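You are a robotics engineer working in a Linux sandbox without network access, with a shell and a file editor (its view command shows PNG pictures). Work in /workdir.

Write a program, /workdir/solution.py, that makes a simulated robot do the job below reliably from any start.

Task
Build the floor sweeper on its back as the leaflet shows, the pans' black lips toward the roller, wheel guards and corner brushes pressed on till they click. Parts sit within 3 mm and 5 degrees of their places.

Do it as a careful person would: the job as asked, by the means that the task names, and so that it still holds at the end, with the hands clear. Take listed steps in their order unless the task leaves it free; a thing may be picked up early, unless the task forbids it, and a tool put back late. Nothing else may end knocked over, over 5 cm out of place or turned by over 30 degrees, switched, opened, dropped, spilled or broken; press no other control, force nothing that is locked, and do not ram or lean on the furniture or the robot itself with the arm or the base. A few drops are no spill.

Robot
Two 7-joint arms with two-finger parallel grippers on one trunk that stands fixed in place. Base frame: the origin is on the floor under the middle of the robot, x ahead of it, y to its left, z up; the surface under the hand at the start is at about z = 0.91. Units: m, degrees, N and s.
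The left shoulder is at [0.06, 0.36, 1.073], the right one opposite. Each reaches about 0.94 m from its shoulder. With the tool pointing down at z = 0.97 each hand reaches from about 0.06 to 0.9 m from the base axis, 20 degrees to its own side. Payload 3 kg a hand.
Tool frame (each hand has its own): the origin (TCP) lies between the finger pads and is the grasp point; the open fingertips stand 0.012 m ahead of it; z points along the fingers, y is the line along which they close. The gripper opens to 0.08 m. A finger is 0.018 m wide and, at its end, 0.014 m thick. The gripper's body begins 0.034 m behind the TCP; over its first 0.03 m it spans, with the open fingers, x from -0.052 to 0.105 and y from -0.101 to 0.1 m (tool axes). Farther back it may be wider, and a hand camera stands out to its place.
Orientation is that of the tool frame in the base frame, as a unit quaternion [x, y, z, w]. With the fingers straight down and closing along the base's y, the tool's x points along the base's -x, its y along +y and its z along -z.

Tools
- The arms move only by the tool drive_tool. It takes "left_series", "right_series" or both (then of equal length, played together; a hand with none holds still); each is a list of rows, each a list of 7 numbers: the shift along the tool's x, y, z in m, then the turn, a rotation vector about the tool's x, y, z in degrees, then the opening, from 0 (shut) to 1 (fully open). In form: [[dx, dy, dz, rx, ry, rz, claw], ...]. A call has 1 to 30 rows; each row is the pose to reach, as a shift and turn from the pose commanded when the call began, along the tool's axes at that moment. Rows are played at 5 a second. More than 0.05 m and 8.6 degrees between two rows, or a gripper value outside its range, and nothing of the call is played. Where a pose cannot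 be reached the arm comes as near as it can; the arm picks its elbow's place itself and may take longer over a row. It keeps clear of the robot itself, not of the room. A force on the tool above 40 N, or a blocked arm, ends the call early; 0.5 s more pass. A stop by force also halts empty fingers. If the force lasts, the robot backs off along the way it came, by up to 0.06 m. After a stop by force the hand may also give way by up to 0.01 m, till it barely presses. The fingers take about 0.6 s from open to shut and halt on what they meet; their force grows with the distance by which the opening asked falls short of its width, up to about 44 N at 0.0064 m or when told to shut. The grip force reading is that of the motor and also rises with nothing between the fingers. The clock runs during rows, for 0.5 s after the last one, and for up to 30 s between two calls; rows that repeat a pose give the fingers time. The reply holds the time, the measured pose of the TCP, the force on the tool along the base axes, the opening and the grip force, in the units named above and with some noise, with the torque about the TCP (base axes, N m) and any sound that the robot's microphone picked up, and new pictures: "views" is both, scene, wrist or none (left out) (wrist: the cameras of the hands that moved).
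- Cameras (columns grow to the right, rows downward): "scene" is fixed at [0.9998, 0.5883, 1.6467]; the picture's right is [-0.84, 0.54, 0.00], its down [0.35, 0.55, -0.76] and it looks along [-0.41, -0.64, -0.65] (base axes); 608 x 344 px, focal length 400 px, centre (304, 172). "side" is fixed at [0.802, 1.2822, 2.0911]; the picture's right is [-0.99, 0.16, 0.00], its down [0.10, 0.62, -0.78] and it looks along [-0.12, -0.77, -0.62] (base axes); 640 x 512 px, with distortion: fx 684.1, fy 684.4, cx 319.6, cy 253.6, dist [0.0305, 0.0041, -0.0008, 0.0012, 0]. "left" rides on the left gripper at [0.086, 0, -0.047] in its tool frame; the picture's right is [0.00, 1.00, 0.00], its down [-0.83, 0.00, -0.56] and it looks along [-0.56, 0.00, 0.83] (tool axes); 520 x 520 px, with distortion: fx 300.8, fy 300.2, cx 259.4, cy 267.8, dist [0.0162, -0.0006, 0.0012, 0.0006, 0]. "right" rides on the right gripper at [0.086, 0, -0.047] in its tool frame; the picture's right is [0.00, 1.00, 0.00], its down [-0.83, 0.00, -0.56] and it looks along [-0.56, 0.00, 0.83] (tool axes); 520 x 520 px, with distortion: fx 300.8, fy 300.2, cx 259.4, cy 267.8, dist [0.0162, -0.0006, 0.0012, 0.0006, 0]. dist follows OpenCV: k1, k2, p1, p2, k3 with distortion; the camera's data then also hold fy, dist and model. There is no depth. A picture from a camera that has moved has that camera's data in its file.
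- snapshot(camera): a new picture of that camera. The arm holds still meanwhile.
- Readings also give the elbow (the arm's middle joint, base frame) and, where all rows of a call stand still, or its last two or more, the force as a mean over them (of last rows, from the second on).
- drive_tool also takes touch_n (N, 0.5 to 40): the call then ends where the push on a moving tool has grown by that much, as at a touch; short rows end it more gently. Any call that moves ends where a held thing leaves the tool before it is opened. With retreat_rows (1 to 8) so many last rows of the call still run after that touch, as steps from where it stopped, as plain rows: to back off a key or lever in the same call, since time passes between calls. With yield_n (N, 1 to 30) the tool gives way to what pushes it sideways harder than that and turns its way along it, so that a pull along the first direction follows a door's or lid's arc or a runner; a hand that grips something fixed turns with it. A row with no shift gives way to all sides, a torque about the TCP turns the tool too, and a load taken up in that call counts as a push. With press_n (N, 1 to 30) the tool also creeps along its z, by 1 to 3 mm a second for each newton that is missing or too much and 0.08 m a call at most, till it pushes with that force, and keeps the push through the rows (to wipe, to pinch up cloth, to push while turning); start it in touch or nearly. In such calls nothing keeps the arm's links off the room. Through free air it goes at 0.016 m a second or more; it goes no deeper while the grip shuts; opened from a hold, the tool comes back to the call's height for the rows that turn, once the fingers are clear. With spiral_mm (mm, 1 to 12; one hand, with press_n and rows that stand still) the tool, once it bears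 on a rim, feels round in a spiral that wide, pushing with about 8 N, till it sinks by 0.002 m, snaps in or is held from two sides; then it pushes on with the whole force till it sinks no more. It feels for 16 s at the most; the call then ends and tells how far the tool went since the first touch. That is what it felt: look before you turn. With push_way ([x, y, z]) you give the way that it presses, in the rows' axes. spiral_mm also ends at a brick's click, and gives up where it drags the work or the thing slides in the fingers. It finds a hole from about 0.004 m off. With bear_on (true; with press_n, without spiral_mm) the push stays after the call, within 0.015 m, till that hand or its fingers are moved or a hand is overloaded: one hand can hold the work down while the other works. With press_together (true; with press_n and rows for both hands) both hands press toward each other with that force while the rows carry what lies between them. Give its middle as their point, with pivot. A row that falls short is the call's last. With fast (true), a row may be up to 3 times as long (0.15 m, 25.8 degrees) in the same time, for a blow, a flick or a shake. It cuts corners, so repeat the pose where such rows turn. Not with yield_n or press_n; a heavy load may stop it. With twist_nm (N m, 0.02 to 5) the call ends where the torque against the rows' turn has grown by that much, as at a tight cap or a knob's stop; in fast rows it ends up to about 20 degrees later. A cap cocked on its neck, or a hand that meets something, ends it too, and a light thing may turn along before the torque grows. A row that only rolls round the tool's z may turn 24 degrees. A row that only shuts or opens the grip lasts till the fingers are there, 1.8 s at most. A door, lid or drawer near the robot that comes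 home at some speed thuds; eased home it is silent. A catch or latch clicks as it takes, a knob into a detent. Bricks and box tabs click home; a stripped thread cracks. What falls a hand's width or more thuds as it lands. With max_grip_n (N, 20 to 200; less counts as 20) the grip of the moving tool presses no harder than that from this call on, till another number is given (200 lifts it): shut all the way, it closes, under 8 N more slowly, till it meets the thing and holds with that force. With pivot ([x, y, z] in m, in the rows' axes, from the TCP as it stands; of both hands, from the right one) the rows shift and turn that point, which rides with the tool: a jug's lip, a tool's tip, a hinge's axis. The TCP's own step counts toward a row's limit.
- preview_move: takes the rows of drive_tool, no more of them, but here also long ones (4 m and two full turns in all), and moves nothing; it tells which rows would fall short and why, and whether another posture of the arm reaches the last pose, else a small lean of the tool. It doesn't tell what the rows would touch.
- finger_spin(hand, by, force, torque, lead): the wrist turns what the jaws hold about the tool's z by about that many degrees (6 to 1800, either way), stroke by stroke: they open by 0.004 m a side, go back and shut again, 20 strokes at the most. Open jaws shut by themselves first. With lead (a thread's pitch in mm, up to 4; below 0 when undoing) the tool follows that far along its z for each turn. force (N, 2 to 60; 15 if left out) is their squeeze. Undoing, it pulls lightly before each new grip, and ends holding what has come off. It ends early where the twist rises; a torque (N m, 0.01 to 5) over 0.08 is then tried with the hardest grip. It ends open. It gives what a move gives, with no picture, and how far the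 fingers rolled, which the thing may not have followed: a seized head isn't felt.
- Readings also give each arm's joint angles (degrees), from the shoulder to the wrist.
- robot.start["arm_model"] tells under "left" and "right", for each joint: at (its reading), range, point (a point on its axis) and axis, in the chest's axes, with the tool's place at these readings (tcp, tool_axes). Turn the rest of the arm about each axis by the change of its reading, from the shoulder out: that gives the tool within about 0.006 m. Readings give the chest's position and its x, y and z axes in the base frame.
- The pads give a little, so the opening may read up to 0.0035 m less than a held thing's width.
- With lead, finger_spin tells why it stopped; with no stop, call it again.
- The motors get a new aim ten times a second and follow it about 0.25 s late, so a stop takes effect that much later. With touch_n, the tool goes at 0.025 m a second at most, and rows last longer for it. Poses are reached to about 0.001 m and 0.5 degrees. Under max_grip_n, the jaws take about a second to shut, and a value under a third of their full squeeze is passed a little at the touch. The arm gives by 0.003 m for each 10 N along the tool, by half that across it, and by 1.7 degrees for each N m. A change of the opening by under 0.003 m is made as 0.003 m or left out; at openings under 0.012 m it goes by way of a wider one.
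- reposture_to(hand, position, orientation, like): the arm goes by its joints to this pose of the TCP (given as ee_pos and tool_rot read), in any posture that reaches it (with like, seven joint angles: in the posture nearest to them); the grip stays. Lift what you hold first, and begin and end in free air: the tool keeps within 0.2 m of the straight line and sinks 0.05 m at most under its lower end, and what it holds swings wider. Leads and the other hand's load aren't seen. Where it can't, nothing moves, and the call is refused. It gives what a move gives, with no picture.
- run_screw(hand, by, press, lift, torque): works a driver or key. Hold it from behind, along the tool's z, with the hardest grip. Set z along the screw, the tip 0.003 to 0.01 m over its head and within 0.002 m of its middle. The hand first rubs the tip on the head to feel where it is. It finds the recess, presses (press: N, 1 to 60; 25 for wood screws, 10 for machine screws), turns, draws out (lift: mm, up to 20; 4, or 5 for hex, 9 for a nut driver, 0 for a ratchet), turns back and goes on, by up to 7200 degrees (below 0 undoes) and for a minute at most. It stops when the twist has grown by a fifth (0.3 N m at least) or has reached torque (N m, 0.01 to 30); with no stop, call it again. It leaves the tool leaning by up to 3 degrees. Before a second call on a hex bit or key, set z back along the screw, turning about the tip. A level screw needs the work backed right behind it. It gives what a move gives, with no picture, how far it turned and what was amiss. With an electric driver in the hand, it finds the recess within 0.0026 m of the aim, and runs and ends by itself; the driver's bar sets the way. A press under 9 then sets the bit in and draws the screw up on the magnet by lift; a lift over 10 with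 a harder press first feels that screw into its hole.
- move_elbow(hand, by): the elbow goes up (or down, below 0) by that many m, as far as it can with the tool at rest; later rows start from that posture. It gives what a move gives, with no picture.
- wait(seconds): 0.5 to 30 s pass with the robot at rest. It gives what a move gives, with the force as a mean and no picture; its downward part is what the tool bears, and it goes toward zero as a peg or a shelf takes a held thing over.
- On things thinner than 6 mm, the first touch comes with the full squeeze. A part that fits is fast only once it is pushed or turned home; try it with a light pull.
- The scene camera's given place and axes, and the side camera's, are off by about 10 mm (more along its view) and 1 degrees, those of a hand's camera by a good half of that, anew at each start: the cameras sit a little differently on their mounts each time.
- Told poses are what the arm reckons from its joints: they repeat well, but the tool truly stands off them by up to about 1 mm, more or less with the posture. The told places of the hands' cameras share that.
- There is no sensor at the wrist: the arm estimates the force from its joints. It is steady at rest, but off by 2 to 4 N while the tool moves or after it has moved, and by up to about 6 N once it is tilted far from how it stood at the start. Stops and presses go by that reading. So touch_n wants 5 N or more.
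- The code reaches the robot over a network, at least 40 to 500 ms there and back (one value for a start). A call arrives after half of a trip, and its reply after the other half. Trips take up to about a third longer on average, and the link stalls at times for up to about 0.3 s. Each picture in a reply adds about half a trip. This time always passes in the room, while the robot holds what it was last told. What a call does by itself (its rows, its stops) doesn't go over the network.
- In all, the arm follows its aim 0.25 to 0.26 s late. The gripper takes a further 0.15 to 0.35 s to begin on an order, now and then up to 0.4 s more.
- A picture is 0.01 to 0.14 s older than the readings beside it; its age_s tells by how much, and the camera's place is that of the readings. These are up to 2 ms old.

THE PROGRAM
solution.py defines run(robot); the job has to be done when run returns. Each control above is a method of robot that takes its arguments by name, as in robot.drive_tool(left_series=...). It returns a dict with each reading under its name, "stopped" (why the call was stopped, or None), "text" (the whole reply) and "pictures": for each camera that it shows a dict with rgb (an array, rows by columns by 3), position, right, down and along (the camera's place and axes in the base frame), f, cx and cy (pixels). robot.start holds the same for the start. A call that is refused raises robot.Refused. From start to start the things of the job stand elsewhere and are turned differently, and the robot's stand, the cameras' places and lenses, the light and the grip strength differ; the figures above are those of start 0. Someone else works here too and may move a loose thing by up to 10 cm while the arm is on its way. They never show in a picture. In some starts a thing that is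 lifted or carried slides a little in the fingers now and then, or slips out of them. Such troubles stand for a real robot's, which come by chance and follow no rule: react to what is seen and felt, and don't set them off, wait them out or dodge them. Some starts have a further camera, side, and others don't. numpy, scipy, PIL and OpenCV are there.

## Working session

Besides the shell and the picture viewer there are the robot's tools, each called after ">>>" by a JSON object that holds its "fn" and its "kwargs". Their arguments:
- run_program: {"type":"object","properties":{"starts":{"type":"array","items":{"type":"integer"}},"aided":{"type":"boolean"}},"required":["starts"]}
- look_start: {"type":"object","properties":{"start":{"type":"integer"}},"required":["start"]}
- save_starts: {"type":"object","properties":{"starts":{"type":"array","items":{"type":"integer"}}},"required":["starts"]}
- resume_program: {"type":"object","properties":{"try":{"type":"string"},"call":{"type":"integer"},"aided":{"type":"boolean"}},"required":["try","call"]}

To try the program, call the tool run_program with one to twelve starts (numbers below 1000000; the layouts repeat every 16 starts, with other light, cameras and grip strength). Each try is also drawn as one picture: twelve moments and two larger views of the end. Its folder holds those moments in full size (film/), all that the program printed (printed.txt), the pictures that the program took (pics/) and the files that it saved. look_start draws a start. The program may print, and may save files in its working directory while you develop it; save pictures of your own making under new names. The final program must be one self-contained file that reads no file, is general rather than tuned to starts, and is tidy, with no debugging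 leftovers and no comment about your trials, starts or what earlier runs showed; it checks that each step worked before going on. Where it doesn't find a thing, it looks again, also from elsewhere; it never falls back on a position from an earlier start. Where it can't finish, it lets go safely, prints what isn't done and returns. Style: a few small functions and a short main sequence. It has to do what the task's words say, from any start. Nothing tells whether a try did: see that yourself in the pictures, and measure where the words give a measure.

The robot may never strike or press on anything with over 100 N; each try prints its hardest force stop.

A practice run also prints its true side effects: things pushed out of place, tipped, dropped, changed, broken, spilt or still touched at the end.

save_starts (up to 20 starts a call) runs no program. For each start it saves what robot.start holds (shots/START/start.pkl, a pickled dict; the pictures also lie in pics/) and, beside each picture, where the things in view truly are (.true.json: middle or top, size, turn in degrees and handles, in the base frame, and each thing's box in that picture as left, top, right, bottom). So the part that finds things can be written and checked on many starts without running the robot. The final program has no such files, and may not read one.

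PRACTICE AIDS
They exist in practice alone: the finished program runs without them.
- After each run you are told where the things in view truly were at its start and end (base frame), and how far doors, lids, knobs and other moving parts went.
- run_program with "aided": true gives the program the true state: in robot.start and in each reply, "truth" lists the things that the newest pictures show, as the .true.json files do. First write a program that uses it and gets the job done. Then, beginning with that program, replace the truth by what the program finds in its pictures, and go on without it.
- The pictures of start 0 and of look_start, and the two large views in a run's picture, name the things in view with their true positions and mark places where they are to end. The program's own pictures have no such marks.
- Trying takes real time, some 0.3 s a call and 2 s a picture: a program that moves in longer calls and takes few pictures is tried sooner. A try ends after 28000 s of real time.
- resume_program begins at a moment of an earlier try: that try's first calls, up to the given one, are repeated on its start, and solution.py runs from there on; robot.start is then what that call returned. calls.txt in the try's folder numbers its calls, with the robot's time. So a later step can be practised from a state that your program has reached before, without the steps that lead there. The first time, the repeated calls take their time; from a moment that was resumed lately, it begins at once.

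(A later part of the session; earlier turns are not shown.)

```bash
cd /workdir; cat src/f_bench.py src/g_fallen.py
```

```text
# ---------------------------------------------------------------- the bench

CRUISE = 74 * MM
CEILING = COUNTER_Z + 0.18


def raised(arm, pose, body=None):
    """The pose, lifted until the hand and its load pass over all parts."""
    lowest = moved(pose, arm.body() if body is None else body)[:, 2].min()
    return arm.drawn_to(shift(z=max(COUNTER_Z + CRUISE - lowest, 0)) @ pose)


class Bench:
    """What is known of the counter, and the arms that work at it."""

    def __init__(self, robot):
        self.robot = robot
        self.arms = [Arm(robot, side) for side in ("left", "right")]
        self.active = None
        self.housing = Thing("housing", None)
        self.things = [self.housing]
        self.astray = []  # parts that have to be found anew, with their last known poses

    def all(self, kind):
        return [thing for thing in self.things if thing.kind == kind]

    def solids(self, *but):
        return [(SHAPES[thing.kind], thing.pose) for thing in self.things if thing not in but]

    def relief(self, *but):
        return Relief(self.housing.pose, self.solids(*but, *(arm.load for arm in self.arms)))

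    def set_housing(self, pose):
        self.housing.pose = pose
        for thing in self.things:
            if thing.seat is not None:
                thing.pose = pose @ thing.seat

    def mislay(self, part):
        if part in self.things and part.seat is None:
            self.things.remove(part)
            self.astray.insert(0, part)

    def by_turn(self):
        return sorted(self.arms, key=lambda arm: arm is not self.active)

    def use(self, arm):
        """Makes room for an arm by parking the other."""
        if self.active not in (None, arm):
            self.travel(self.active, self.active.parked())
        self.active = arm

    def route(self, arm, goal):
        """Poses that rise, pass over the parts and clear of tall things, and come down at the goal."""
        body, relief, frame = arm.body(), self.relief(), self.housing.pose

        def drawn_in(pose, x=None):
            u, v, w = moved(inverse(frame), at(pose))
            return shift(*moved(frame, (u if x is None else x, min(v, -0.03), w)) - at(pose)) @ pose

        start, end, routes = raised(arm, arm.aim), raised(arm, goal), []
        straight, pace = arm.path(start, end), 0.012 if arm.load else 0.04
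        bowed = arm.drawn_to(straight[len(straight) // 2], 0.32)
        for stops in ([], [bowed], [drawn_in(start)], [drawn_in(end)], [drawn_in(start), drawn_in(end)],
                      [drawn_in(start, 0)], [drawn_in(end, 0)], [drawn_in(start, 0), drawn_in(end, 0)]):
            poses = np.array([raised(arm, pose, body) for pose in arm.path(start, *stops, end, pace=pace)])
            room = min(min(relief.room(pose, body)[1] for pose in poses), 10 * MM)
            cramped = (arm.wrist(poses)[0] < min(0.29, arm.wrist(start)[0], arm.wrist(end)[0]) - MM).sum()
            routes.append((room - 10 * MM * (~arm.reaches(poses)).sum() - 0.3 * MM * cramped, list(poses)))
            if routes[-1][0] >= 10 * MM:
                break
        return arm.path(arm.aim, start) + max(routes, key=first)[1] + arm.path(end, goal)

    def travel(self, arm, goal):
        stopped = arm.play(self.route(arm, goal))
        if stopped == FELL_SHORT:
            note("stuck", inverse(goal) @ arm.pose, arm.reply["text"])
            arm.unwind()
            stopped = arm.play(self.route(arm, goal))
        if stopped:
            note("stuck", inverse(goal) @ arm.pose, arm.reply["text"])
            raise Trouble(f"the {arm.side} arm was stopped on its way: {stopped}")

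    def vantage(self, arm, target, turns, pitches, height=0.17):
        """The first free pose from which a hand's camera sees the target, or None."""
        relief, toward = self.relief(), heading(target - arm.shoulder)
        for pitch, yaw in itertools.product(pitches, turns):
            pose = stance((0, 0, 0), toward + yaw, (0, -pitch, 0))
            eye, sight = moved(pose, at(arm.mount)), moved(pose, (-0.45, 0, 0.89))
            pose = shift(*target - eye + sight * (COUNTER_Z + height + eye[2] - target[2]) / sight[2]) @ pose
            if arm.reaches(pose) and relief.room(pose, arm.body())[1] > 0.03:
                return pose
        return None

    def inspect(self, arm, target, turns=(0, 40, -40), pitches=(-20, -10, 0, 10, 20, 30), height=0.17):
        """A list with a view of the target, which is empty if the arm cannot get one."""
        pose = self.vantage(arm, target, turns, pitches, height)
        if pose is None:
            return []
        self.use(arm)
        self.travel(arm, pose)
        return [arm.look()]


# ---------------------------------------------------------------- the first look round

def glimpse_housing(bench):
    """The housing's rough place from the fixed cameras, with its y away from the robot."""
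    picture = bench.robot.snapshot(camera="scene")["pictures"]["scene"]
    pose = search([View(picture, camera_pose(picture))], MARKS["housing"], shift(0.55, 0, COUNTER_Z), (0.6, 0.9),
                  range(0, 180, 5), 1, 8 * MM)[0][1]
    return pose if pose[:2, 1] @ at(pose)[:2] > 0 else pose @ turn(z=180)


def solve_mount(arm, views, fits, housing):
    """The camera's mount and the housing's pose that agree best with fits from several sides, and the errors."""
    corners = np.array([(x, y, 0.04) for x in (-0.1, 0.1) for y in (-0.1, 0.1)])
    seen = [moved(inverse(view.camera) @ found.pose, corners) for view, found in zip(views, fits)]

    def poses(x):
        return arm.told_mount @ from_steps(x[:6]), housing @ shift(*x[6:8]) @ turn(z=x[8])

    def errors(x):
        mount, pose = poses(x)
        return np.array([moved(v.tool @ mount, points) - moved(pose, corners) for v, points in zip(views, seen)]) / MM

    x = least_squares(lambda x: np.r_[errors(x).ravel(), x[:3] / 0.01, x[3:6]], np.zeros(9), loss="cauchy",
                      x_scale=[MM] * 3 + [0.1] * 3 + [MM] * 2 + [0.1]).x
    return *poses(x), np.sqrt((errors(x) ** 2).mean((1, 2)))


def calibrate(bench, arm):
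    """Measures how a hand's camera sits, from views of the housing. Returns them, or none if they disagree."""
    views, shape, housing = [], SHAPES["housing"], bench.housing.pose
    for yaw, pitch in ((0, -15), (0, 15), (-60, -10), (-110, -10), (30, 10), (70, -25), (110, -10), (150, -10)):
        target = moved(housing, (0, 0, 0.03))
        yaw += heading(housing[:3, 1]) - heading(target - arm.shoulder)
        views += bench.inspect(arm, target, [yaw], [pitch], 0.175)
        if len(views) == 1:
            housing = search(views, MARKS["housing"], housing, (0.3, 0.3), up_to(15, 3), 1, 4 * MM)[0][1]
    if len(views) < 3:
        return []
    guesses = [search([view], MARKS["housing"], housing, (0.22, 0.22), up_to(8, 2), 1, 4 * MM)[0][1] for view in views]
    fits = [fit([v], shape, guess, (10, 10, 10, 1.5, 1.5, 3), windows=(20, 14, 10, 6, 3, 2)) for v, guess in zip(views, guesses)]
    for _ in range(2):
        good = [k for k in range(len(fits)) if fits[k].score > 0.75 * max(found.score for found in fits)]
        arm.mount, housing, errors = solve_mount(arm, [views[k] for k in good], [fits[k] for k in good], housing)
        views = [arm.view(view.picture) for view in views]
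        fits = [fit([view], shape, housing, (3, 3, 3, 1, 1, 1), windows=(8, 5, 3, 2)) for view in views]
    note("calibrated", arm, housing, errors, fits)
    if len(errors) < 3 or np.median(errors) > 1 or np.median([found.score for found in fits]) < 0.6:
        return []
    bench.set_housing(housing)
    return views


# Where a thing's own frame lies from the frame of its marks, and the step between the turns that are tried.
RESTS = {"roller": [shift(z=21 * MM)], "pan": [end @ shift(y=25 * MM) for end in ENDS]}
YAW_STEPS = {"comb": 3, "pan": 3, "rack": 4, "cradle": 4, "guard": 5, "roller": 6, "brush": 180}
HOLDERS = {"rack": [("wheel", place) for place in seats((-114, -38, 38, 114), [0], 32)], "cradle": [("roller", shift(z=30 * MM))]}
FLAT = (5, 5, 0.4, 0.3, 0.3, 4)
SNUG = (2, 2, 1, 0.5, 0.5, 1.5)
NEARBY = grid(x=up_to(12, 1.5), y=up_to(12, 1.5), yaw=up_to(6, 1.5))
CLOSE = grid(x=up_to(3, 1), y=up_to(3, 1))


def doubt_of(kind, doubt):
    """A doubt without the turn that leaves a round part as it is."""
    axis = {"roller": 3, "wheel": 4, "brush": 5}.get(kind)
    return [0.01 if k == axis else value for k, value in enumerate(doubt)]


def shown(view, kind, pose):
    """The share of a thing at a pose that lies in a view, clear of the fingers."""
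    pixels, inside = view.project(moved(pose, np.vstack([solid.corners for solid in SHAPES[kind]])))
    return np.mean(inside * sample(view.clear, pixels[None])[0])


def worth(view, kind, pose):
    """How well a view shows a thing at a pose: whole, from above and from near."""
    return shown(view, kind, pose) ** 3 * unit(at(pose) - at(view.camera))[2] ** 2 / apart(view.camera, pose)


def measure(views, kind, guess, doubt, others, trials=NEARBY):
    """Fits a thing in the two views that show it best. Returns the better pose with their mean score."""
    worths = np.array([worth(view, kind, guess) for view in views])
    fits = [hunt(views[k], SHAPES[kind], guess, guess @ trials, doubt_of(kind, doubt), others, 1)
            for k in np.argsort(-worths)[:2] if worths[k] >= 0.5 * worths.max()]
    return max(fits, key=lambda found: found.score)._replace(score=np.mean([found.score for found in fits]))


def is_there(kind, seen, margin=0.0):
    return seen.score > (0.35 if kind == "brush" else 0.5) + margin


def is_free(relief, kind, pose):
    """Whether nothing known stands where this thing is to be."""
    tops = np.vstack([(solid.corners + solid.middle) / 2 for solid in SHAPES[kind]])
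    return relief.room(pose, tops)[0] > -2 * MM


def missing(bench, kind):
    return (len(KINDS[kind].seats) if kind in KINDS else 1) - len(bench.all(kind))


def discover(bench, views, kind):
    """Adds the missing things of a kind to the bench, as far as the views show them lying on the counter."""
    relief, found = bench.relief(), []
    for merit, place in search(views, MARKS[kind], bench.housing.pose @ shift(y=0.08), (0.55, 0.33),
                               range(-90, 90, YAW_STEPS[kind]), missing(bench, kind) + 4, 3 * MM):
        for guess in (place @ rest for rest in RESTS.get(kind, [np.eye(4)])):
            if merit > 0.1 and is_free(relief, kind, guess):
                loads = [(SHAPES[part], guess @ where) for part, where in HOLDERS.get(kind, [])]
                seen = measure(views, kind, guess, FLAT, bench.solids() + loads)
                found.append((merit * seen.score, seen))
    note("discover", bench, kind, found)
    for merit, seen in sorted(found, key=first, reverse=True):
        if merit > 0.08 and is_there(kind, seen) and missing(bench, kind) and is_free(bench.relief(), kind, seen.pose):
            bench.things.append(Thing(kind, seen.pose))


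def unpack(bench, views, holder):
    """Adds the parts that lie in a holder to the bench."""
    for kind, place in HOLDERS[holder.kind]:
        guess = holder.pose @ place
        if missing(bench, kind) and all(apart(guess, part.pose) > 0.02 for part in bench.all(kind)):
            seen = measure(views, kind, guess, SNUG, bench.solids(), CLOSE)
            note("discover", bench, kind, [(seen.score, seen)])
            if seen.score > 0.4:
                bench.things.append(Thing(kind, seen.pose))


def take_stock(bench, views):
    """Looks in the views for whatever is still missing."""
    for kind in (*HOLDERS, "guard", "pan", "comb", "brush", "roller"):
        if missing(bench, kind):
            discover(bench, views, kind)
        for holder in bench.all(kind) if kind in HOLDERS else []:
            unpack(bench, views, holder)


def look_over(bench, arm, turns):
    """Views of the counter round the housing, where this arm is the nearest."""
    spots = [(-0.26, -0.1), (-0.26, 0.03), (-0.26, 0.16), (-0.03, 0.18), (0, -0.15),
             (0.2, -0.1), (0.34, -0.1), (0.34, 0.05), (0.33, 0.22), (0.18, 0.13)]
    targets = [moved(bench.housing.pose, (x, y, 0.02)) for x, y in spots]
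    return [view for target in targets if arm is min(bench.arms, key=lambda a: np.linalg.norm(a.shoulder - target))
            for view in bench.inspect(arm, target, turns)]


def look_at_leaflet(bench, arm):
    """Finds the tall things behind the housing, from three views side by side."""
    frame, views = bench.housing.pose, []
    for x in (-0.06, 0.06, 0.18):
        poses = [stance(moved(frame, (x, y, 0.17)), heading(frame[:3, 1]), (0, -30, 0)) for y in (0, 0.05, -0.06, 0.1)]
        for pose in [pose for pose in poses if arm.reaches(pose)][:1]:
            bench.travel(arm, pose)
            views.append(arm.look())
    bench.things.append(Thing("leaflet", find_leaflet(views, frame)))
    merit, pose = search(views, MARKS["bottle"], frame @ shift(y=0.25), (0.55, 0.25), [0], 1, 5 * MM)[0]
    if merit > 0.4:
        bench.things.append(Thing("bottle", pose))
    return views


def survey(bench):
    """Calibrates the hands that reach the housing, and finds everything on the counter."""
    for arm in bench.arms:
        arm.move(shift(z=min(CEILING - at(arm.pose)[2], 0)) @ arm.pose)
    bench.housing.pose = glimpse_housing(bench)
    bench.arms.sort(key=lambda arm: np.linalg.norm(arm.shoulder - at(bench.housing.pose)))
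    bench.active, views = bench.arms[1], []
    bench.arms = [arm for arm in bench.arms if np.linalg.norm(arm.shoulder - at(bench.housing.pose)) < 0.85]
    for arm in bench.arms:
        views += calibrate(bench, arm)
        if not bench.all("leaflet"):
            views += look_at_leaflet(bench, arm)
        views += look_over(bench, arm, (0, 40, -40))
    note("views", bench, views)
    take_stock(bench, views)


# ---------------------------------------------------------------- parts that have fallen

# How a fallen part can lie: its turns about the upright, its pitches, and the sets of rolls between which it topples.
Tumble = namedtuple("Tumble", "yaws pitches rolls")
TUMBLES = {
    "comb": Tumble(up_to(42, 3), up_to(42, 3), [[-30, 0, 30], [90], [180], [270]]),
    "roller": Tumble(up_to(60, 4), up_to(32, 4), [[0]]),
    "pan": Tumble(up_to(40, 4), up_to(32, 4), [up_to(30, 7.5), [80, 90, 100], [145, 160], [205, 220], [260, 270, 280]]),
    "wheel": Tumble(range(0, 360, 15), [0], [[0], [20, 30, 40], [50, 58, 66], [75, 85]]),
    "guard": Tumble(up_to(40, 4), up_to(40, 8), [up_to(20, 4)]),
    "brush": Tumble(range(0, 360, 15), [0], [[0, 12, 24], [65, 77, 90], [135, 150], [170]]),
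}
ASKEW = (4, 4, 4, 6, 4, 4)


def points_of(kind):
    """Points on a part's edges, from its middle; and that middle."""
    points = np.vstack([rows for solid in SHAPES[kind] for rows in (solid.corners, solid.edges[:, :3])])
    middle = (points.min(0) + points.max(0)) / 2
    return points - middle, middle


def below(part):
    return moved(part.pose, points_of(part.kind)[1]) * (1, 1, 0) + (0, 0, COUNTER_Z)


def roll_of(pose):
    return heading((pose[2, 2], pose[2, 1]))


def is_level(pose):
    return pose[2, 2] > 0.9995


def is_toppled(part):
    return part.kind not in ("roller", "guard") and abs(roll_of(part.pose)) > 35


def resting(relief, kind, spots, turns):
    """For each spot on the counter, the pose in which a part lies lowest over it with one of these turns."""
    points, middle = points_of(kind)
    points = (points - 2 * MM * np.sign(points))[::len(points) // 120 + 1]
    heights = np.array([relief.rest(spots, moved(pose, points)) for pose in turns])
    poses = turns[heights.argmin(0)]
    poses[:, :3, 3] = spots + np.outer(heights.min(0) + 2 * MM, (0, 0, 1))
    return poses @ shift(*-middle)


def likely_rests(views, relief, part, centre, rolls):
    """A few different poses round a spot, with these rolls, in which the views seem to show a part."""
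    tumble, steps, found = TUMBLES[part.kind], grid(x=up_to(54, 3), y=up_to(54, 3))[:, :3, 3], []
    spots = centre + steps[np.linalg.norm(steps, axis=1) < 0.055]
    for yaw in heading(part.pose[:3, 0]) + np.array(tumble.yaws):
        turns = np.array([turn(z=yaw) @ turn(y=pitch) @ turn(x=roll) for pitch in tumble.pitches for roll in rolls])
        trials = resting(relief, part.kind, spots, turns)
        usual = shift(*centre + (0, 0, 0.03)) @ turns[len(turns) // 2] @ shift(*-points_of(part.kind)[1])
        merits = sum(rate(view, SHAPES[part.kind], usual, trials, count=80)[0] for view in views)
        found += [(merits[k], trials[k]) for k in np.argsort(-merits)[:30]]
    note("coarse", rolls, found)
    rests = []
    for _, pose in sorted(found, key=first, reverse=True):
        if len(rests) < 6 and all(np.linalg.norm(gap(part.kind, pose, other), axis=1).max() > 0.009 for other in rests):
            rests.append(pose)
    return rests


def find_fallen(bench, views, part, centre):
    """The best fit of a part in a free seat, or in any way in which it could lie round a spot."""
    kind, relief, soft, fits = part.kind, bench.relief(), [copy.copy(view) for view in views], []
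    for view in soft:
        view.image = blurred(view.image, 1.5)
    guesses = [pose for rolls in TUMBLES[kind].rolls for pose in likely_rests(soft, relief, part, centre, rolls)]
    for guess in guesses + [bench.housing.pose @ seat for seat in free_seats(bench, kind)]:
        pose, score = fit(views, SHAPES[kind], guess, doubt_of(kind, FLAT if is_level(guess) else ASKEW), bench.solids(), (8, 5, 3, 2))
        fits.append(Fit(pose, score * min(sum(shown(view, kind, pose) for view in views) / 2, 1)))
    note("fallen", bench, views, part, centre, fits)
    return max(fits, key=lambda found: found.score + 0.08 * found.pose[2, 2] + 0.05 * is_level(found.pose))


def rescues(part):
    """Ways to hold a part as it lies, as (width, the tool's poses in its frame, their costs)."""
    (points, middle), is_long = points_of(part.kind), KINDS[part.kind].ends is LONG
    spins = {"wheel": [turn(y=a) for a in up_to(50, 25)], "brush": [turn(z=a) for a in up_to(50, 25)]}.get(part.kind, [])
    for across in np.eye(3)[1:] if is_long else [spin[:3, 0] for spin in spins]:
        frame, along = shift(*middle), unit(np.cross(across, part.pose[2, :3]))
        frame[:3, :3] = np.column_stack([along, across, np.cross(along, across)])
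        height = (points @ frame[:3, 2]).max() + 3 * MM if is_long else 0
        ways = np.array(list(itertools.product((0, 40, -40) if is_long else (0,), (0, 3, 6), up_to(30, 5), (0, 180))))
        poses = np.array([frame @ shift(x * MM, 0, height + z * MM) @ turn(y=lean) @ turn(z=end) @ DOWN for x, z, lean, end in ways])
        slant = abs(ways[:, 2]) / 10 if is_long else np.degrees(np.arccos(-poses[:, 2, 2])) / 10
        yield np.ptp(points @ across) / MM, poses, abs(ways[:, 0]) / 40 + ways[:, 1] / 4 + slant


def plan_rescue(bench, part):
    """The best arm and grasp to take a part that cannot go to a seat from where it lies."""
    best, relief = NO_PLAN, bench.relief(part)
    for (width, holds, costs), arm in itertools.product(rescues(part), bench.arms):
        poses = part.pose @ holds
        costs = costs + staleness(part, arm, poses) + 0.7 * (arm is not bench.active)
        cost, index = easiest(arm, poses, costs, best.cost, jaws_skin(opening_for(width)), relief)
        if cost < best.cost:
            best = Plan(cost, arm, part, width, np.eye(4), holds[index])
    return best


def plan_release(bench, arm):
    """A pose for the held part over a free spot of the counter, as upright and as low as the hand allows."""
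    part, relief, hand = arm.load, bench.relief(), np.vstack([HAND_SKIN, jaws_skin(round(arm.width, 3))])
    (points, middle), best = points_of(part.kind), (np.inf, part.pose)
    ground = grid(x=up_to(points[:, 0].max() / MM + 10, 6), y=up_to(points[:, 1].max() / MM + 20, 6))[:, :3, 3]
    for place, yaw in itertools.product(bench.housing.pose @ grid(x=up_to(270, 30), y=range(-50, 220, 20)), range(0, 360, 30)):
        place = place @ turn(z=yaw)
        cost = np.linalg.norm(at(place) - below(part)) / 0.1 + min(-relief.room(place, ground)[1] / MM, 5)
        for left in roll_of(arm.origin) * np.arange(0, 0.8, 0.1) if cost < best[0] else ():
            pose = place @ turn(x=left) @ shift(*-middle)
            tool = pose @ inverse(arm.held)
            rise = shift(z=max(5 * MM - relief.room(tool, hand)[1], -relief.room(pose, points + middle)[0]))
            drop = moved(rise @ pose, points + middle)[:, 2].min() - COUNTER_Z
            total = cost + abs(left) / 6 + drop / (8 * MM) + (arm.wrist(rise @ tool)[1] / 100) ** 2
            if total < best[0] and tool[2, 2] < -0.5 and arm.reaches(rise @ tool) and arm.reaches(raised(arm, rise @ tool)):
                best = total, rise @ pose
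    return best[1]
```

```bash
cd /workdir; cat src/h_work.py
```

```text
# ---------------------------------------------------------------- keeping track of things

SLIDES = grid(y=(-1, 0, 1), z=range(-18, 11))
PIVOTS = grid(y=(-1, 0, 1), z=np.arange(-12, 5, 1.5), pitch=range(-14, 15))
ASTRAY = grid(x=up_to(8, 2), y=up_to(8, 2), z=range(0, 14, 2), pitch=up_to(6, 3))
FIXED = (0.7, 0.7, 0.3, 0.2, 0.2, 0.4)


def sight(bench, view, thing, doubt, trials=None):
    """Fits a thing where it is thought to be, and also from trial poses round there."""
    shape, doubt, others = SHAPES[thing.kind], doubt_of(thing.kind, doubt), bench.solids(thing)
    found = fit([view], shape, thing.pose, doubt, others) if trials is None else hunt(view, shape, thing.pose, trials, doubt, others)
    note("fit", view, thing.kind, thing.pose, found, others)
    return found


def locate(bench, view, part):
    """Measures a loose part anew. Returns how far it is from where it was thought to be."""
    askew = part.fell and not is_level(part.pose)
    found = sight(bench, view, part, *((SNUG, part.pose @ CLOSE) if askew else (FLAT, part.pose @ NEARBY)))
    distance = np.linalg.norm(gap(part.kind, found.pose, part.pose), axis=1).max()
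    if not (found.score > 0.35 if distance < 4 * MM else is_there(part.kind, found, 0.1)):
        raise Trouble(f"the {part.kind} is not where it was")
    part.pose = found.pose
    return distance


def follow_housing(bench, view):
    """Corrects the housing's pose by a close view. Returns whether it is about where it was."""
    found = sight(bench, view, bench.housing, FLAT)
    there = found.score > 0.35 and apart(found.pose, bench.housing.pose) < 5 * MM
    if there:
        bench.set_housing(found.pose)
    return there


def find_housing(bench):
    """Looks for the housing from above, wherever it may have been pushed. Returns the view."""
    known = bench.housing.pose
    for arm, turns in itertools.product(bench.by_turn(), ((0, 40, -40), (90, -90, 60, -60))):
        for view in bench.inspect(arm, moved(known, (0, 0, 0.03)), turns) if arm is bench.active or not bench.active.load else []:
            fits = []
            for guess in (known, search([view], MARKS["housing"], known, (0.3, 0.3), up_to(30, 2), 1, 4 * MM)[0][1]):
                bench.set_housing(guess)
                fits.append(sight(bench, view, bench.housing, FLAT, guess @ NEARBY))
            found = max(fits, key=lambda found: found.score)
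            there = found.score > (0.4 if apart(found.pose, known) < 4 * MM else 0.55)
            bench.set_housing(found.pose if there else known)
            if there:
                return view
    raise Trouble("the housing is not to be seen")


def along_pads(change):
    """As much of a change in the tool's frame as shut fingers allow."""
    return from_steps(to_steps(change) * (1, 0, 1, 0, 1, 0))


def check_hold(bench, arm, view):
    """Notes if the held part has slid or swung in the fingers."""
    part = arm.load
    if not arm.holds():
        raise Trouble(f"the {part.kind} is not between the fingers")
    if part.kind == "roller":  # from so near its bristles give no outline, so it is seated by touch
        return
    level = shift(*at(view.tool)) @ turn(z=heading(view.tool[:3, 1]) - 90)
    ways = [(0.0, None, FIXED), (0.1, SLIDES, (0.5, 0.7, 1, 0.2, 0.2, 0.4))]
    ways += [(0.25, PIVOTS, (0.7, 0.7, 1, 0.2, 1, 0.4))] * (KINDS[part.kind].ends is LONG)
    fits = [(sight(bench, view, part, doubt, None if moves is None else level @ moves @ inverse(level) @ part.pose), margin)
            for margin, moves, doubt in ways]
    found = max(fits, key=lambda entry: entry[0].score - entry[1])[0]
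    if found.score > 0.35 and abs(gap(part.kind, found.pose, part.pose)[:, 2]).max() > 1.5 * MM:
        note("SLID", inverse(part.pose) @ found.pose)
        arm.held = along_pads(inverse(view.tool) @ found.pose @ inverse(arm.held)) @ arm.held
        part.pose = view.tool @ arm.held


def is_home(bench, kind, pose, seat):
    """Whether a part that was seen at a pose is in a seat, as nearly as a picture tells."""
    x, y, z = abs(gap(kind, pose, bench.housing.pose @ seat) @ bench.housing.pose[:3, :3]).max(0) / MM
    return max(x, y) < 3.5 and z < 4 + 2 * KINDS[kind].clicks


def judge(bench, view, part):
    """Where a view shows a part that should be in its seat, and whether it is there."""
    found = sight(bench, view, part, SNUG)
    if found.score < 0.35 or KINDS[part.kind].ends is LONG:
        astray = sight(bench, view, part, (2, 2, 2, 1, 2, 2), part.pose @ ASTRAY)
        found = astray if astray.score > max(found.score + 0.15, 0.5) else found
    there = found.score > 0.3 and is_home(bench, part.kind, found.pose, part.seat)
    note("seat", part.kind, round(float(found.score), 2), there)
    return found, there


def check_seat(bench, arm, part):
    """Looks whether a part that was let go is in its seat, from other sides if in doubt. If not, it is loose again."""
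    fits = []
    for turns in (None, (0, 40, -40), (70, -70, 100, -100)):
        for view in [arm.look()] if turns is None else bench.inspect(arm, at(part.pose), turns):
            if not follow_housing(bench, view):
                find_housing(bench)
            found, there = judge(bench, view, part)
            if there:
                return
            fits.append(found)
    part.pose, part.seat = max(fits, key=lambda found: found.score).pose, None
    raise Trouble(f"the {part.kind} is not in its place")


# ---------------------------------------------------------------- taking and fitting parts

# Ways into a tight seat, one end first and then against that wall: x, y, z in mm and a tilt in degrees.
ENTRIES = {"comb": [(-3, 0, 47, 4), (-3, 0, 38, 4), (1.5, 0, 37, 4), (1.5, 0, 31, 0), (0, 0, 27, 0)],
           "roller": [(-2.5, 0, 18, 3), (-2.5, 0, 10, 3), (2.5, 0, 9, 3), (2.5, 0, 4, 0), (0, 0, 3, 0)],
           "pan": [(-3, -2, 47, 4), (-3, -2, 38, 4), (1.5, -2, 37, 4), (1.5, -2, 31, 0), (0, -2, 28, 0),
                   (0, 1.3, 22, 0), (0, 1, 7, 0)]}


def hovering(arm, pose):
    return arm.drawn_to(pose @ shift(z=-HOVER))


def taking(way):
    """The tool's pose that takes the part where it now lies."""
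    return way.part.pose @ way.twin @ way.grasp


def reach_for(bench, way):
    """Brings the open fingers round a part. Returns False, without that, if it now lies badly for the plan."""
    arm, part = way.arm, way.part
    bench.use(arm)
    for view in bench.inspect(arm, at(part.pose), (0, 40, -40, 80, -80)) if part.kind == "roller" else []:
        locate(bench, view, part)
    arm.opening = opening_for(way.width, way.skew)
    bench.travel(arm, hovering(arm, taking(way)))
    for _ in range(3):
        distance = locate(bench, arm.look(), part)
        if not arm.reaches(taking(way)) or hazard(taking(way), jaws_skin(arm.opening), bench.relief(part)) == np.inf:
            return False
        arm.move(hovering(arm, taking(way)))
        if distance < 5 * MM:
            break
    stopped = arm.move(taking(way), pace=0.005, touch_n=8)
    note("reached", inverse(taking(way)) @ arm.pose, bool(stopped))
    if stopped and apart(arm.pose, taking(way)) > 2 * MM:
        arm.move(hovering(arm, taking(way)), pace=0.015)
        raise Trouble(f"the hand did not get down to the {part.kind}: {stopped}")
    return True


def swing(bench, way):
    """Turns a part on the counter by closing the fingers on it askew."""
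    arm, before = way.arm, way.part.pose
    arm.move(arm.aim, max_grip_n=20)
    arm.grip(0)
    arm.grip(opening_for(way.width))
    arm.move(hovering(arm, arm.aim), pace=0.015, max_grip_n=200)
    change = about(moved(before @ way.twin, (way.grasp[0, 3], 0, 0)), turn(z=way.skew))
    for thing in [way.part] + bench.all("cradle") * (way.part.kind == "roller"):
        thing.pose = change @ thing.pose


def lift(bench, way):
    """Grips a part and lifts it clear."""
    arm, part, goal = way.arm, way.part, taking(way)
    arm.grip(0)
    note("gripped", part.kind, arm.width, arm.reply[arm.side + "_grip_force"], inverse(goal) @ arm.pose)
    arm.load, arm.span, arm.origin = part, way.width, goal @ inverse(way.grasp)
    arm.held = along_pads(inverse(arm.pose) @ goal) @ inverse(way.grasp)
    if not arm.holds():
        raise Trouble(f"the fingers missed the {part.kind}")
    free = arm.drawn_to(shift(z=0.015) @ goal)
    stopped = arm.play(arm.path(goal, free, pace=0.005) + arm.path(free, raised(arm, free), pace=0.015))
    if stopped:
        raise Trouble(f"lifting the {part.kind} was stopped: {stopped}")
    check_hold(bench, arm, arm.look())


def lower(arm, target, entry=()):
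    """Lowers the held part toward a target until it touches, in rows short enough to do so gently."""
    side = min((1, -1), key=lambda side: arm.wrist(target @ turn(y=4 * side) @ inverse(arm.held))[0])
    stops = [target @ shift(side * x * MM, y * MM, z * MM) @ turn(y=side * tilt) for x, y, z, tilt in entry]
    stops = stops or [shift(z=(KINDS[arm.load.kind].depth + 6) * MM) @ target]
    stops = [pose @ inverse(arm.held) for pose in (*stops, shift(z=-3 * MM) @ target)]
    above = arm.drawn_to(shift(z=max(at(arm.aim)[2] - at(stops[0])[2], 0)) @ stops[0])
    arm.move(above)
    arm.play(arm.path(above, stops[0], pace=0.005) + arm.path(*stops, pace=0.002), touch_n=7)
    note("down", inverse(target) @ arm.pose @ arm.held, arm.reply[arm.side + "_contact_force"], arm.reply[arm.side + "_torque"])


def insert(arm, target, entry):
    """Lowers the held part into a seat, feeling for the way in if it lands on a rim. Returns whether it is down."""
    def heights():
        return gap(arm.load.kind, arm.pose @ arm.held, target)[:, 2]

    spec, before = KINDS[arm.load.kind], np.inf
    lower(arm, target, entry)
    while arm.holds() and (3 + 1.3 * spec.clicks) * MM < heights().max() < before - 2 * MM and np.ptp(heights()) < 7 * MM:
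        before = heights().max()
        arm.press(8, spiral_mm=4)
        note("spiral", inverse(target) @ arm.pose @ arm.held, arm.width)
    return heights().max() < spec.perch * MM


def let_go(arm):
    arm.load = None
    arm.grip(opening_for(arm.span))
    arm.move(hovering(arm, arm.aim), pace=0.015)


def carry(bench, way):
    """Brings the held part over its target, and measures it and the housing once more."""
    arm = way.arm
    for again in (True, False):
        bench.travel(arm, raised(arm, bench.housing.pose @ way.target @ inverse(arm.held)))
        view = arm.look()
        check_hold(bench, arm, view)
        if follow_housing(bench, view):
            break
        if again:
            find_housing(bench)


def set_down(bench, way):
    """Lays the held part on a ledge."""
    carry(bench, way)
    way.part.pose = bench.housing.pose @ way.target
    lower(way.arm, way.part.pose)
    let_go(way.arm)


def set_upright(bench, arm):
    """Lets the held part go over a free spot, turned so that it may settle the right way up."""
    part, pose = arm.load, plan_release(bench, arm)
    note("release", inverse(bench.housing.pose) @ pose, inverse(bench.housing.pose) @ pose @ inverse(arm.held))
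    bench.travel(arm, raised(arm, pose @ inverse(arm.held)))
    lower(arm, pose)
    part.pose = pose
    let_go(arm)
    raise Trouble(f"the {part.kind} had to be laid down anew")


def build_in(bench, way, seat):
    """Fits the held part into its seat and lets go."""
    arm, part = way.arm, way.part
    arm.heard = ""
    for attempt in range(3):
        carry(bench, way)
        if insert(arm, bench.housing.pose @ way.target, ENTRIES.get(part.kind, ()) if attempt < 2 else ()):
            let_go(arm)
            part.seat, part.pose, part.clicked = seat, bench.housing.pose @ seat, "snap" in arm.heard
            return check_seat(bench, arm, part)
    raise Trouble(f"the {part.kind} does not go in")


def plan_press(bench, part):
    """An arm, and a pose at which its shut fingertips just touch the middle of a part's top."""
    top = moved(part.pose, (0, 0, max(solid.corners[:, 2].max() for solid in SHAPES[part.kind])))
    ways = list(itertools.product(range(0, 360, 30), up_to(30, 10)))
    poses = np.array([stance(top, heading(part.pose[:3, 0]) + yaw, (0, lean, 0)) @ shift(np.sign(lean) * 7 * MM, 0, -12 * MM)
                      for yaw, lean in ways])
    costs, relief = np.array([abs(lean) / 5 for _, lean in ways]), bench.relief(part)
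    (cost, index), arm = min(((easiest(arm, poses, costs + 3 * (arm is not bench.active), np.inf, jaws_skin(0.0), relief), arm)
                              for arm in bench.arms), key=first)
    if cost == np.inf:
        raise Trouble(f"no hand gets at the {part.kind} to press it")
    return arm, poses[index]


def click_home(bench, part):
    """Presses on a part's top with the shut fingertips until it clicks."""
    arm, pose = plan_press(bench, part)
    above = arm.drawn_to(shift(z=0.015) @ pose)
    bench.use(arm)
    arm.opening, arm.heard = 0, ""
    bench.travel(arm, above)
    arm.move(shift(z=-4 * MM) @ pose, pace=0.002, touch_n=6)
    note("top", arm.side, pose, inverse(pose) @ arm.pose)
    for force in (22, 26, 30):
        if "snap" not in arm.heard:
            arm.press(force)
            note("pressed", force, inverse(pose) @ arm.pose, arm.reply[arm.side + "_contact_force"])
    arm.move(above, pace=0.005)
    part.clicked = "snap" in arm.heard
    if not part.clicked:
        raise Trouble(f"the {part.kind} does not click")


# ---------------------------------------------------------------- the job

FARTHER = [moved(turn(z=a), (reach, 0, 0)) for reach, count in ((0.085, 6), (0.16, 12)) for a in range(0, 360, 360 // count)]


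def put_back(bench):
    """Returns what the hand still holds to where it was taken from."""
    arm = bench.active
    if arm.holds():
        bench.travel(arm, raised(arm, arm.origin @ inverse(arm.held)))
        lower(arm, arm.origin)
    if arm.load:
        arm.load.pose = arm.origin if arm.holds() else arm.pose @ arm.held
        bench.mislay(arm.load)
        let_go(arm)


def review(bench, views):
    """Checks the loose things that the views show."""
    for thing in [thing for thing in bench.things if thing.seat is None and thing.kind in (*KINDS, *HOLDERS)]:
        if not thing.fell and max(shown(view, thing.kind, thing.pose) for view in views) > 0.8:
            seen = measure(views, thing.kind, thing.pose, FLAT, bench.solids(thing))
            note("review", thing.kind, seen.score, inverse(thing.pose) @ seen.pose)
            if is_there(thing.kind, seen):
                thing.pose = seen.pose
            else:
                bench.mislay(thing)


def look_round(bench, spot):
    """Views of a spot from several sides."""
    views = []
    for arm in bench.by_turn():
        for turns in ((0, 20, -20), (80, 60, 40), (160, 130, -130), (-80, -60, -40)) if len(views) < 3 else ():
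            views += bench.inspect(arm, spot + (0, 0, 0.02), turns, (0, -10, 10, 20, 30))
    return views


def retrieve(bench, views, part, centre, margin=0.0):
    """Puts a part that went astray back on the bench, if the views show it round a spot."""
    views = sorted(views, key=lambda view: -worth(view, part.kind, shift(*centre - below(part)) @ part.pose))[:4]
    found = find_fallen(bench, views, part, centre)
    if is_there(part.kind, found, margin):
        part.seat = next((seat for seat in free_seats(bench, part.kind) if is_home(bench, part.kind, found.pose, seat)), None)
        part.pose, part.fell, part.clicked = found.pose, True, False
        bench.astray.remove(part)
        bench.things.append(part)
        bench.set_housing(bench.housing.pose)


def look_again(bench, kind, mishaps):
    """Frees the hand and looks for the parts of a kind that went astray: where they were last, then all over."""
    put_back(bench)
    views = [find_housing(bench)]
    for part in [part for part in bench.astray if part.kind == kind][:missing(bench, kind)]:
        views += look_round(bench, below(part))
        review(bench, views)
        retrieve(bench, views, part, below(part))
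    take_stock(bench, views)
    if missing(bench, kind):
        for arm in bench.by_turn():
            views += look_over(bench, arm, (0, 40, -40) if mishaps % 2 else (60, -60, 30, -30))
        review(bench, views)
        take_stock(bench, views)
    for step, part in itertools.product(FARTHER, [part for part in bench.astray if part.kind == kind]):
        if missing(bench, kind) and part in bench.astray:
            retrieve(bench, views, part, below(part) + step, 0.1)
    note("views", bench, views)


def unfinished(bench):
    """The kinds of parts that are not all built in, in the leaflet's order."""
    return [kind for kind, spec in KINDS.items()
            if free_seats(bench, kind) or spec.clicks and not all(part.clicked for part in bench.all(kind))]


def choose(bench, kind):
    """The next move for a kind of part. One that has fallen comes first, as it may lie in the way."""
    loose = [part for part in bench.all(kind) if part.seat is None]
    if not loose:
        raise Trouble(f"no {kind} is to be seen")
    loose = [part for part in loose if part.fell] or loose
    way = NO_PLAN if any(map(is_toppled, loose)) else plan_fitting(bench, loose)
    if way is NO_PLAN:
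        way = min((plan_rescue(bench, part) for part in loose if part.fell), key=first, default=NO_PLAN)
    if way is NO_PLAN:
        bench.mislay(loose[0])
        raise Trouble(f"no hand gets at the {kind}")
    return way


def handle(bench, way):
    """Carries out a plan."""
    way.part.tried.append((way.arm, taking(way)))
    if not reach_for(bench, way):
        return None
    if way.skew:
        return swing(bench, way)
    lift(bench, way)
    if way.target is None:
        return set_upright(bench, way.arm)
    seat = next((seat for seat in KINDS[way.part.kind].seats if apart(seat, way.target) < MM), None)
    return set_down(bench, way) if seat is None else build_in(bench, way, seat)


def do_step(bench, kind):
    """Presses home a part that waits for it, or else fits the next one or moves it to where it can be fitted from."""
    for part in bench.all(kind):
        if KINDS[kind].clicks and part.seat is not None and not part.clicked:
            click_home(bench, part)
            return
    way = choose(bench, kind)
    note("plan", kind, way.arm.side, way.cost, way.width, way.twin, way.grasp, way.target, way.skew)
    try:
        handle(bench, way)
    except (Trouble, bench.robot.Refused):
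        if way.arm.load is None:
            bench.mislay(way.part)
        raise


def build(bench):
    """Works through the steps, with a new look round after each mishap; gives up if they go on for one part."""
    mishaps, sure = Counter(), True
    for _ in range(100):
        if not unfinished(bench):
            break
        kind = unfinished(bench)[0]
        step = kind, len(free_seats(bench, kind))
        if mishaps[step] > 6:
            break
        try:
            if sure:
                do_step(bench, kind)
            else:
                look_again(bench, kind, mishaps[step])
            sure = True
        except (Trouble, bench.robot.Refused) as trouble:
            print("looking again:", trouble)
            note("TROUBLE", str(trouble), inverse(bench.housing.pose) @ bench.active.pose, bench.active.width)
            mishaps[step], sure = mishaps[step] + 1, False


def withdraw(bench):
    put_back(bench)
    bench.travel(bench.active, bench.active.parked())


def run(robot):
    bench = Bench(robot)
    for stage in (survey, build, withdraw):
        try:
            stage(bench)
        except (Trouble, robot.Refused) as trouble:
            print("stopped:", trouble)
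    print("not done: " + ", ".join(unfinished(bench)) if unfinished(bench) else "the sweeper is built")
```

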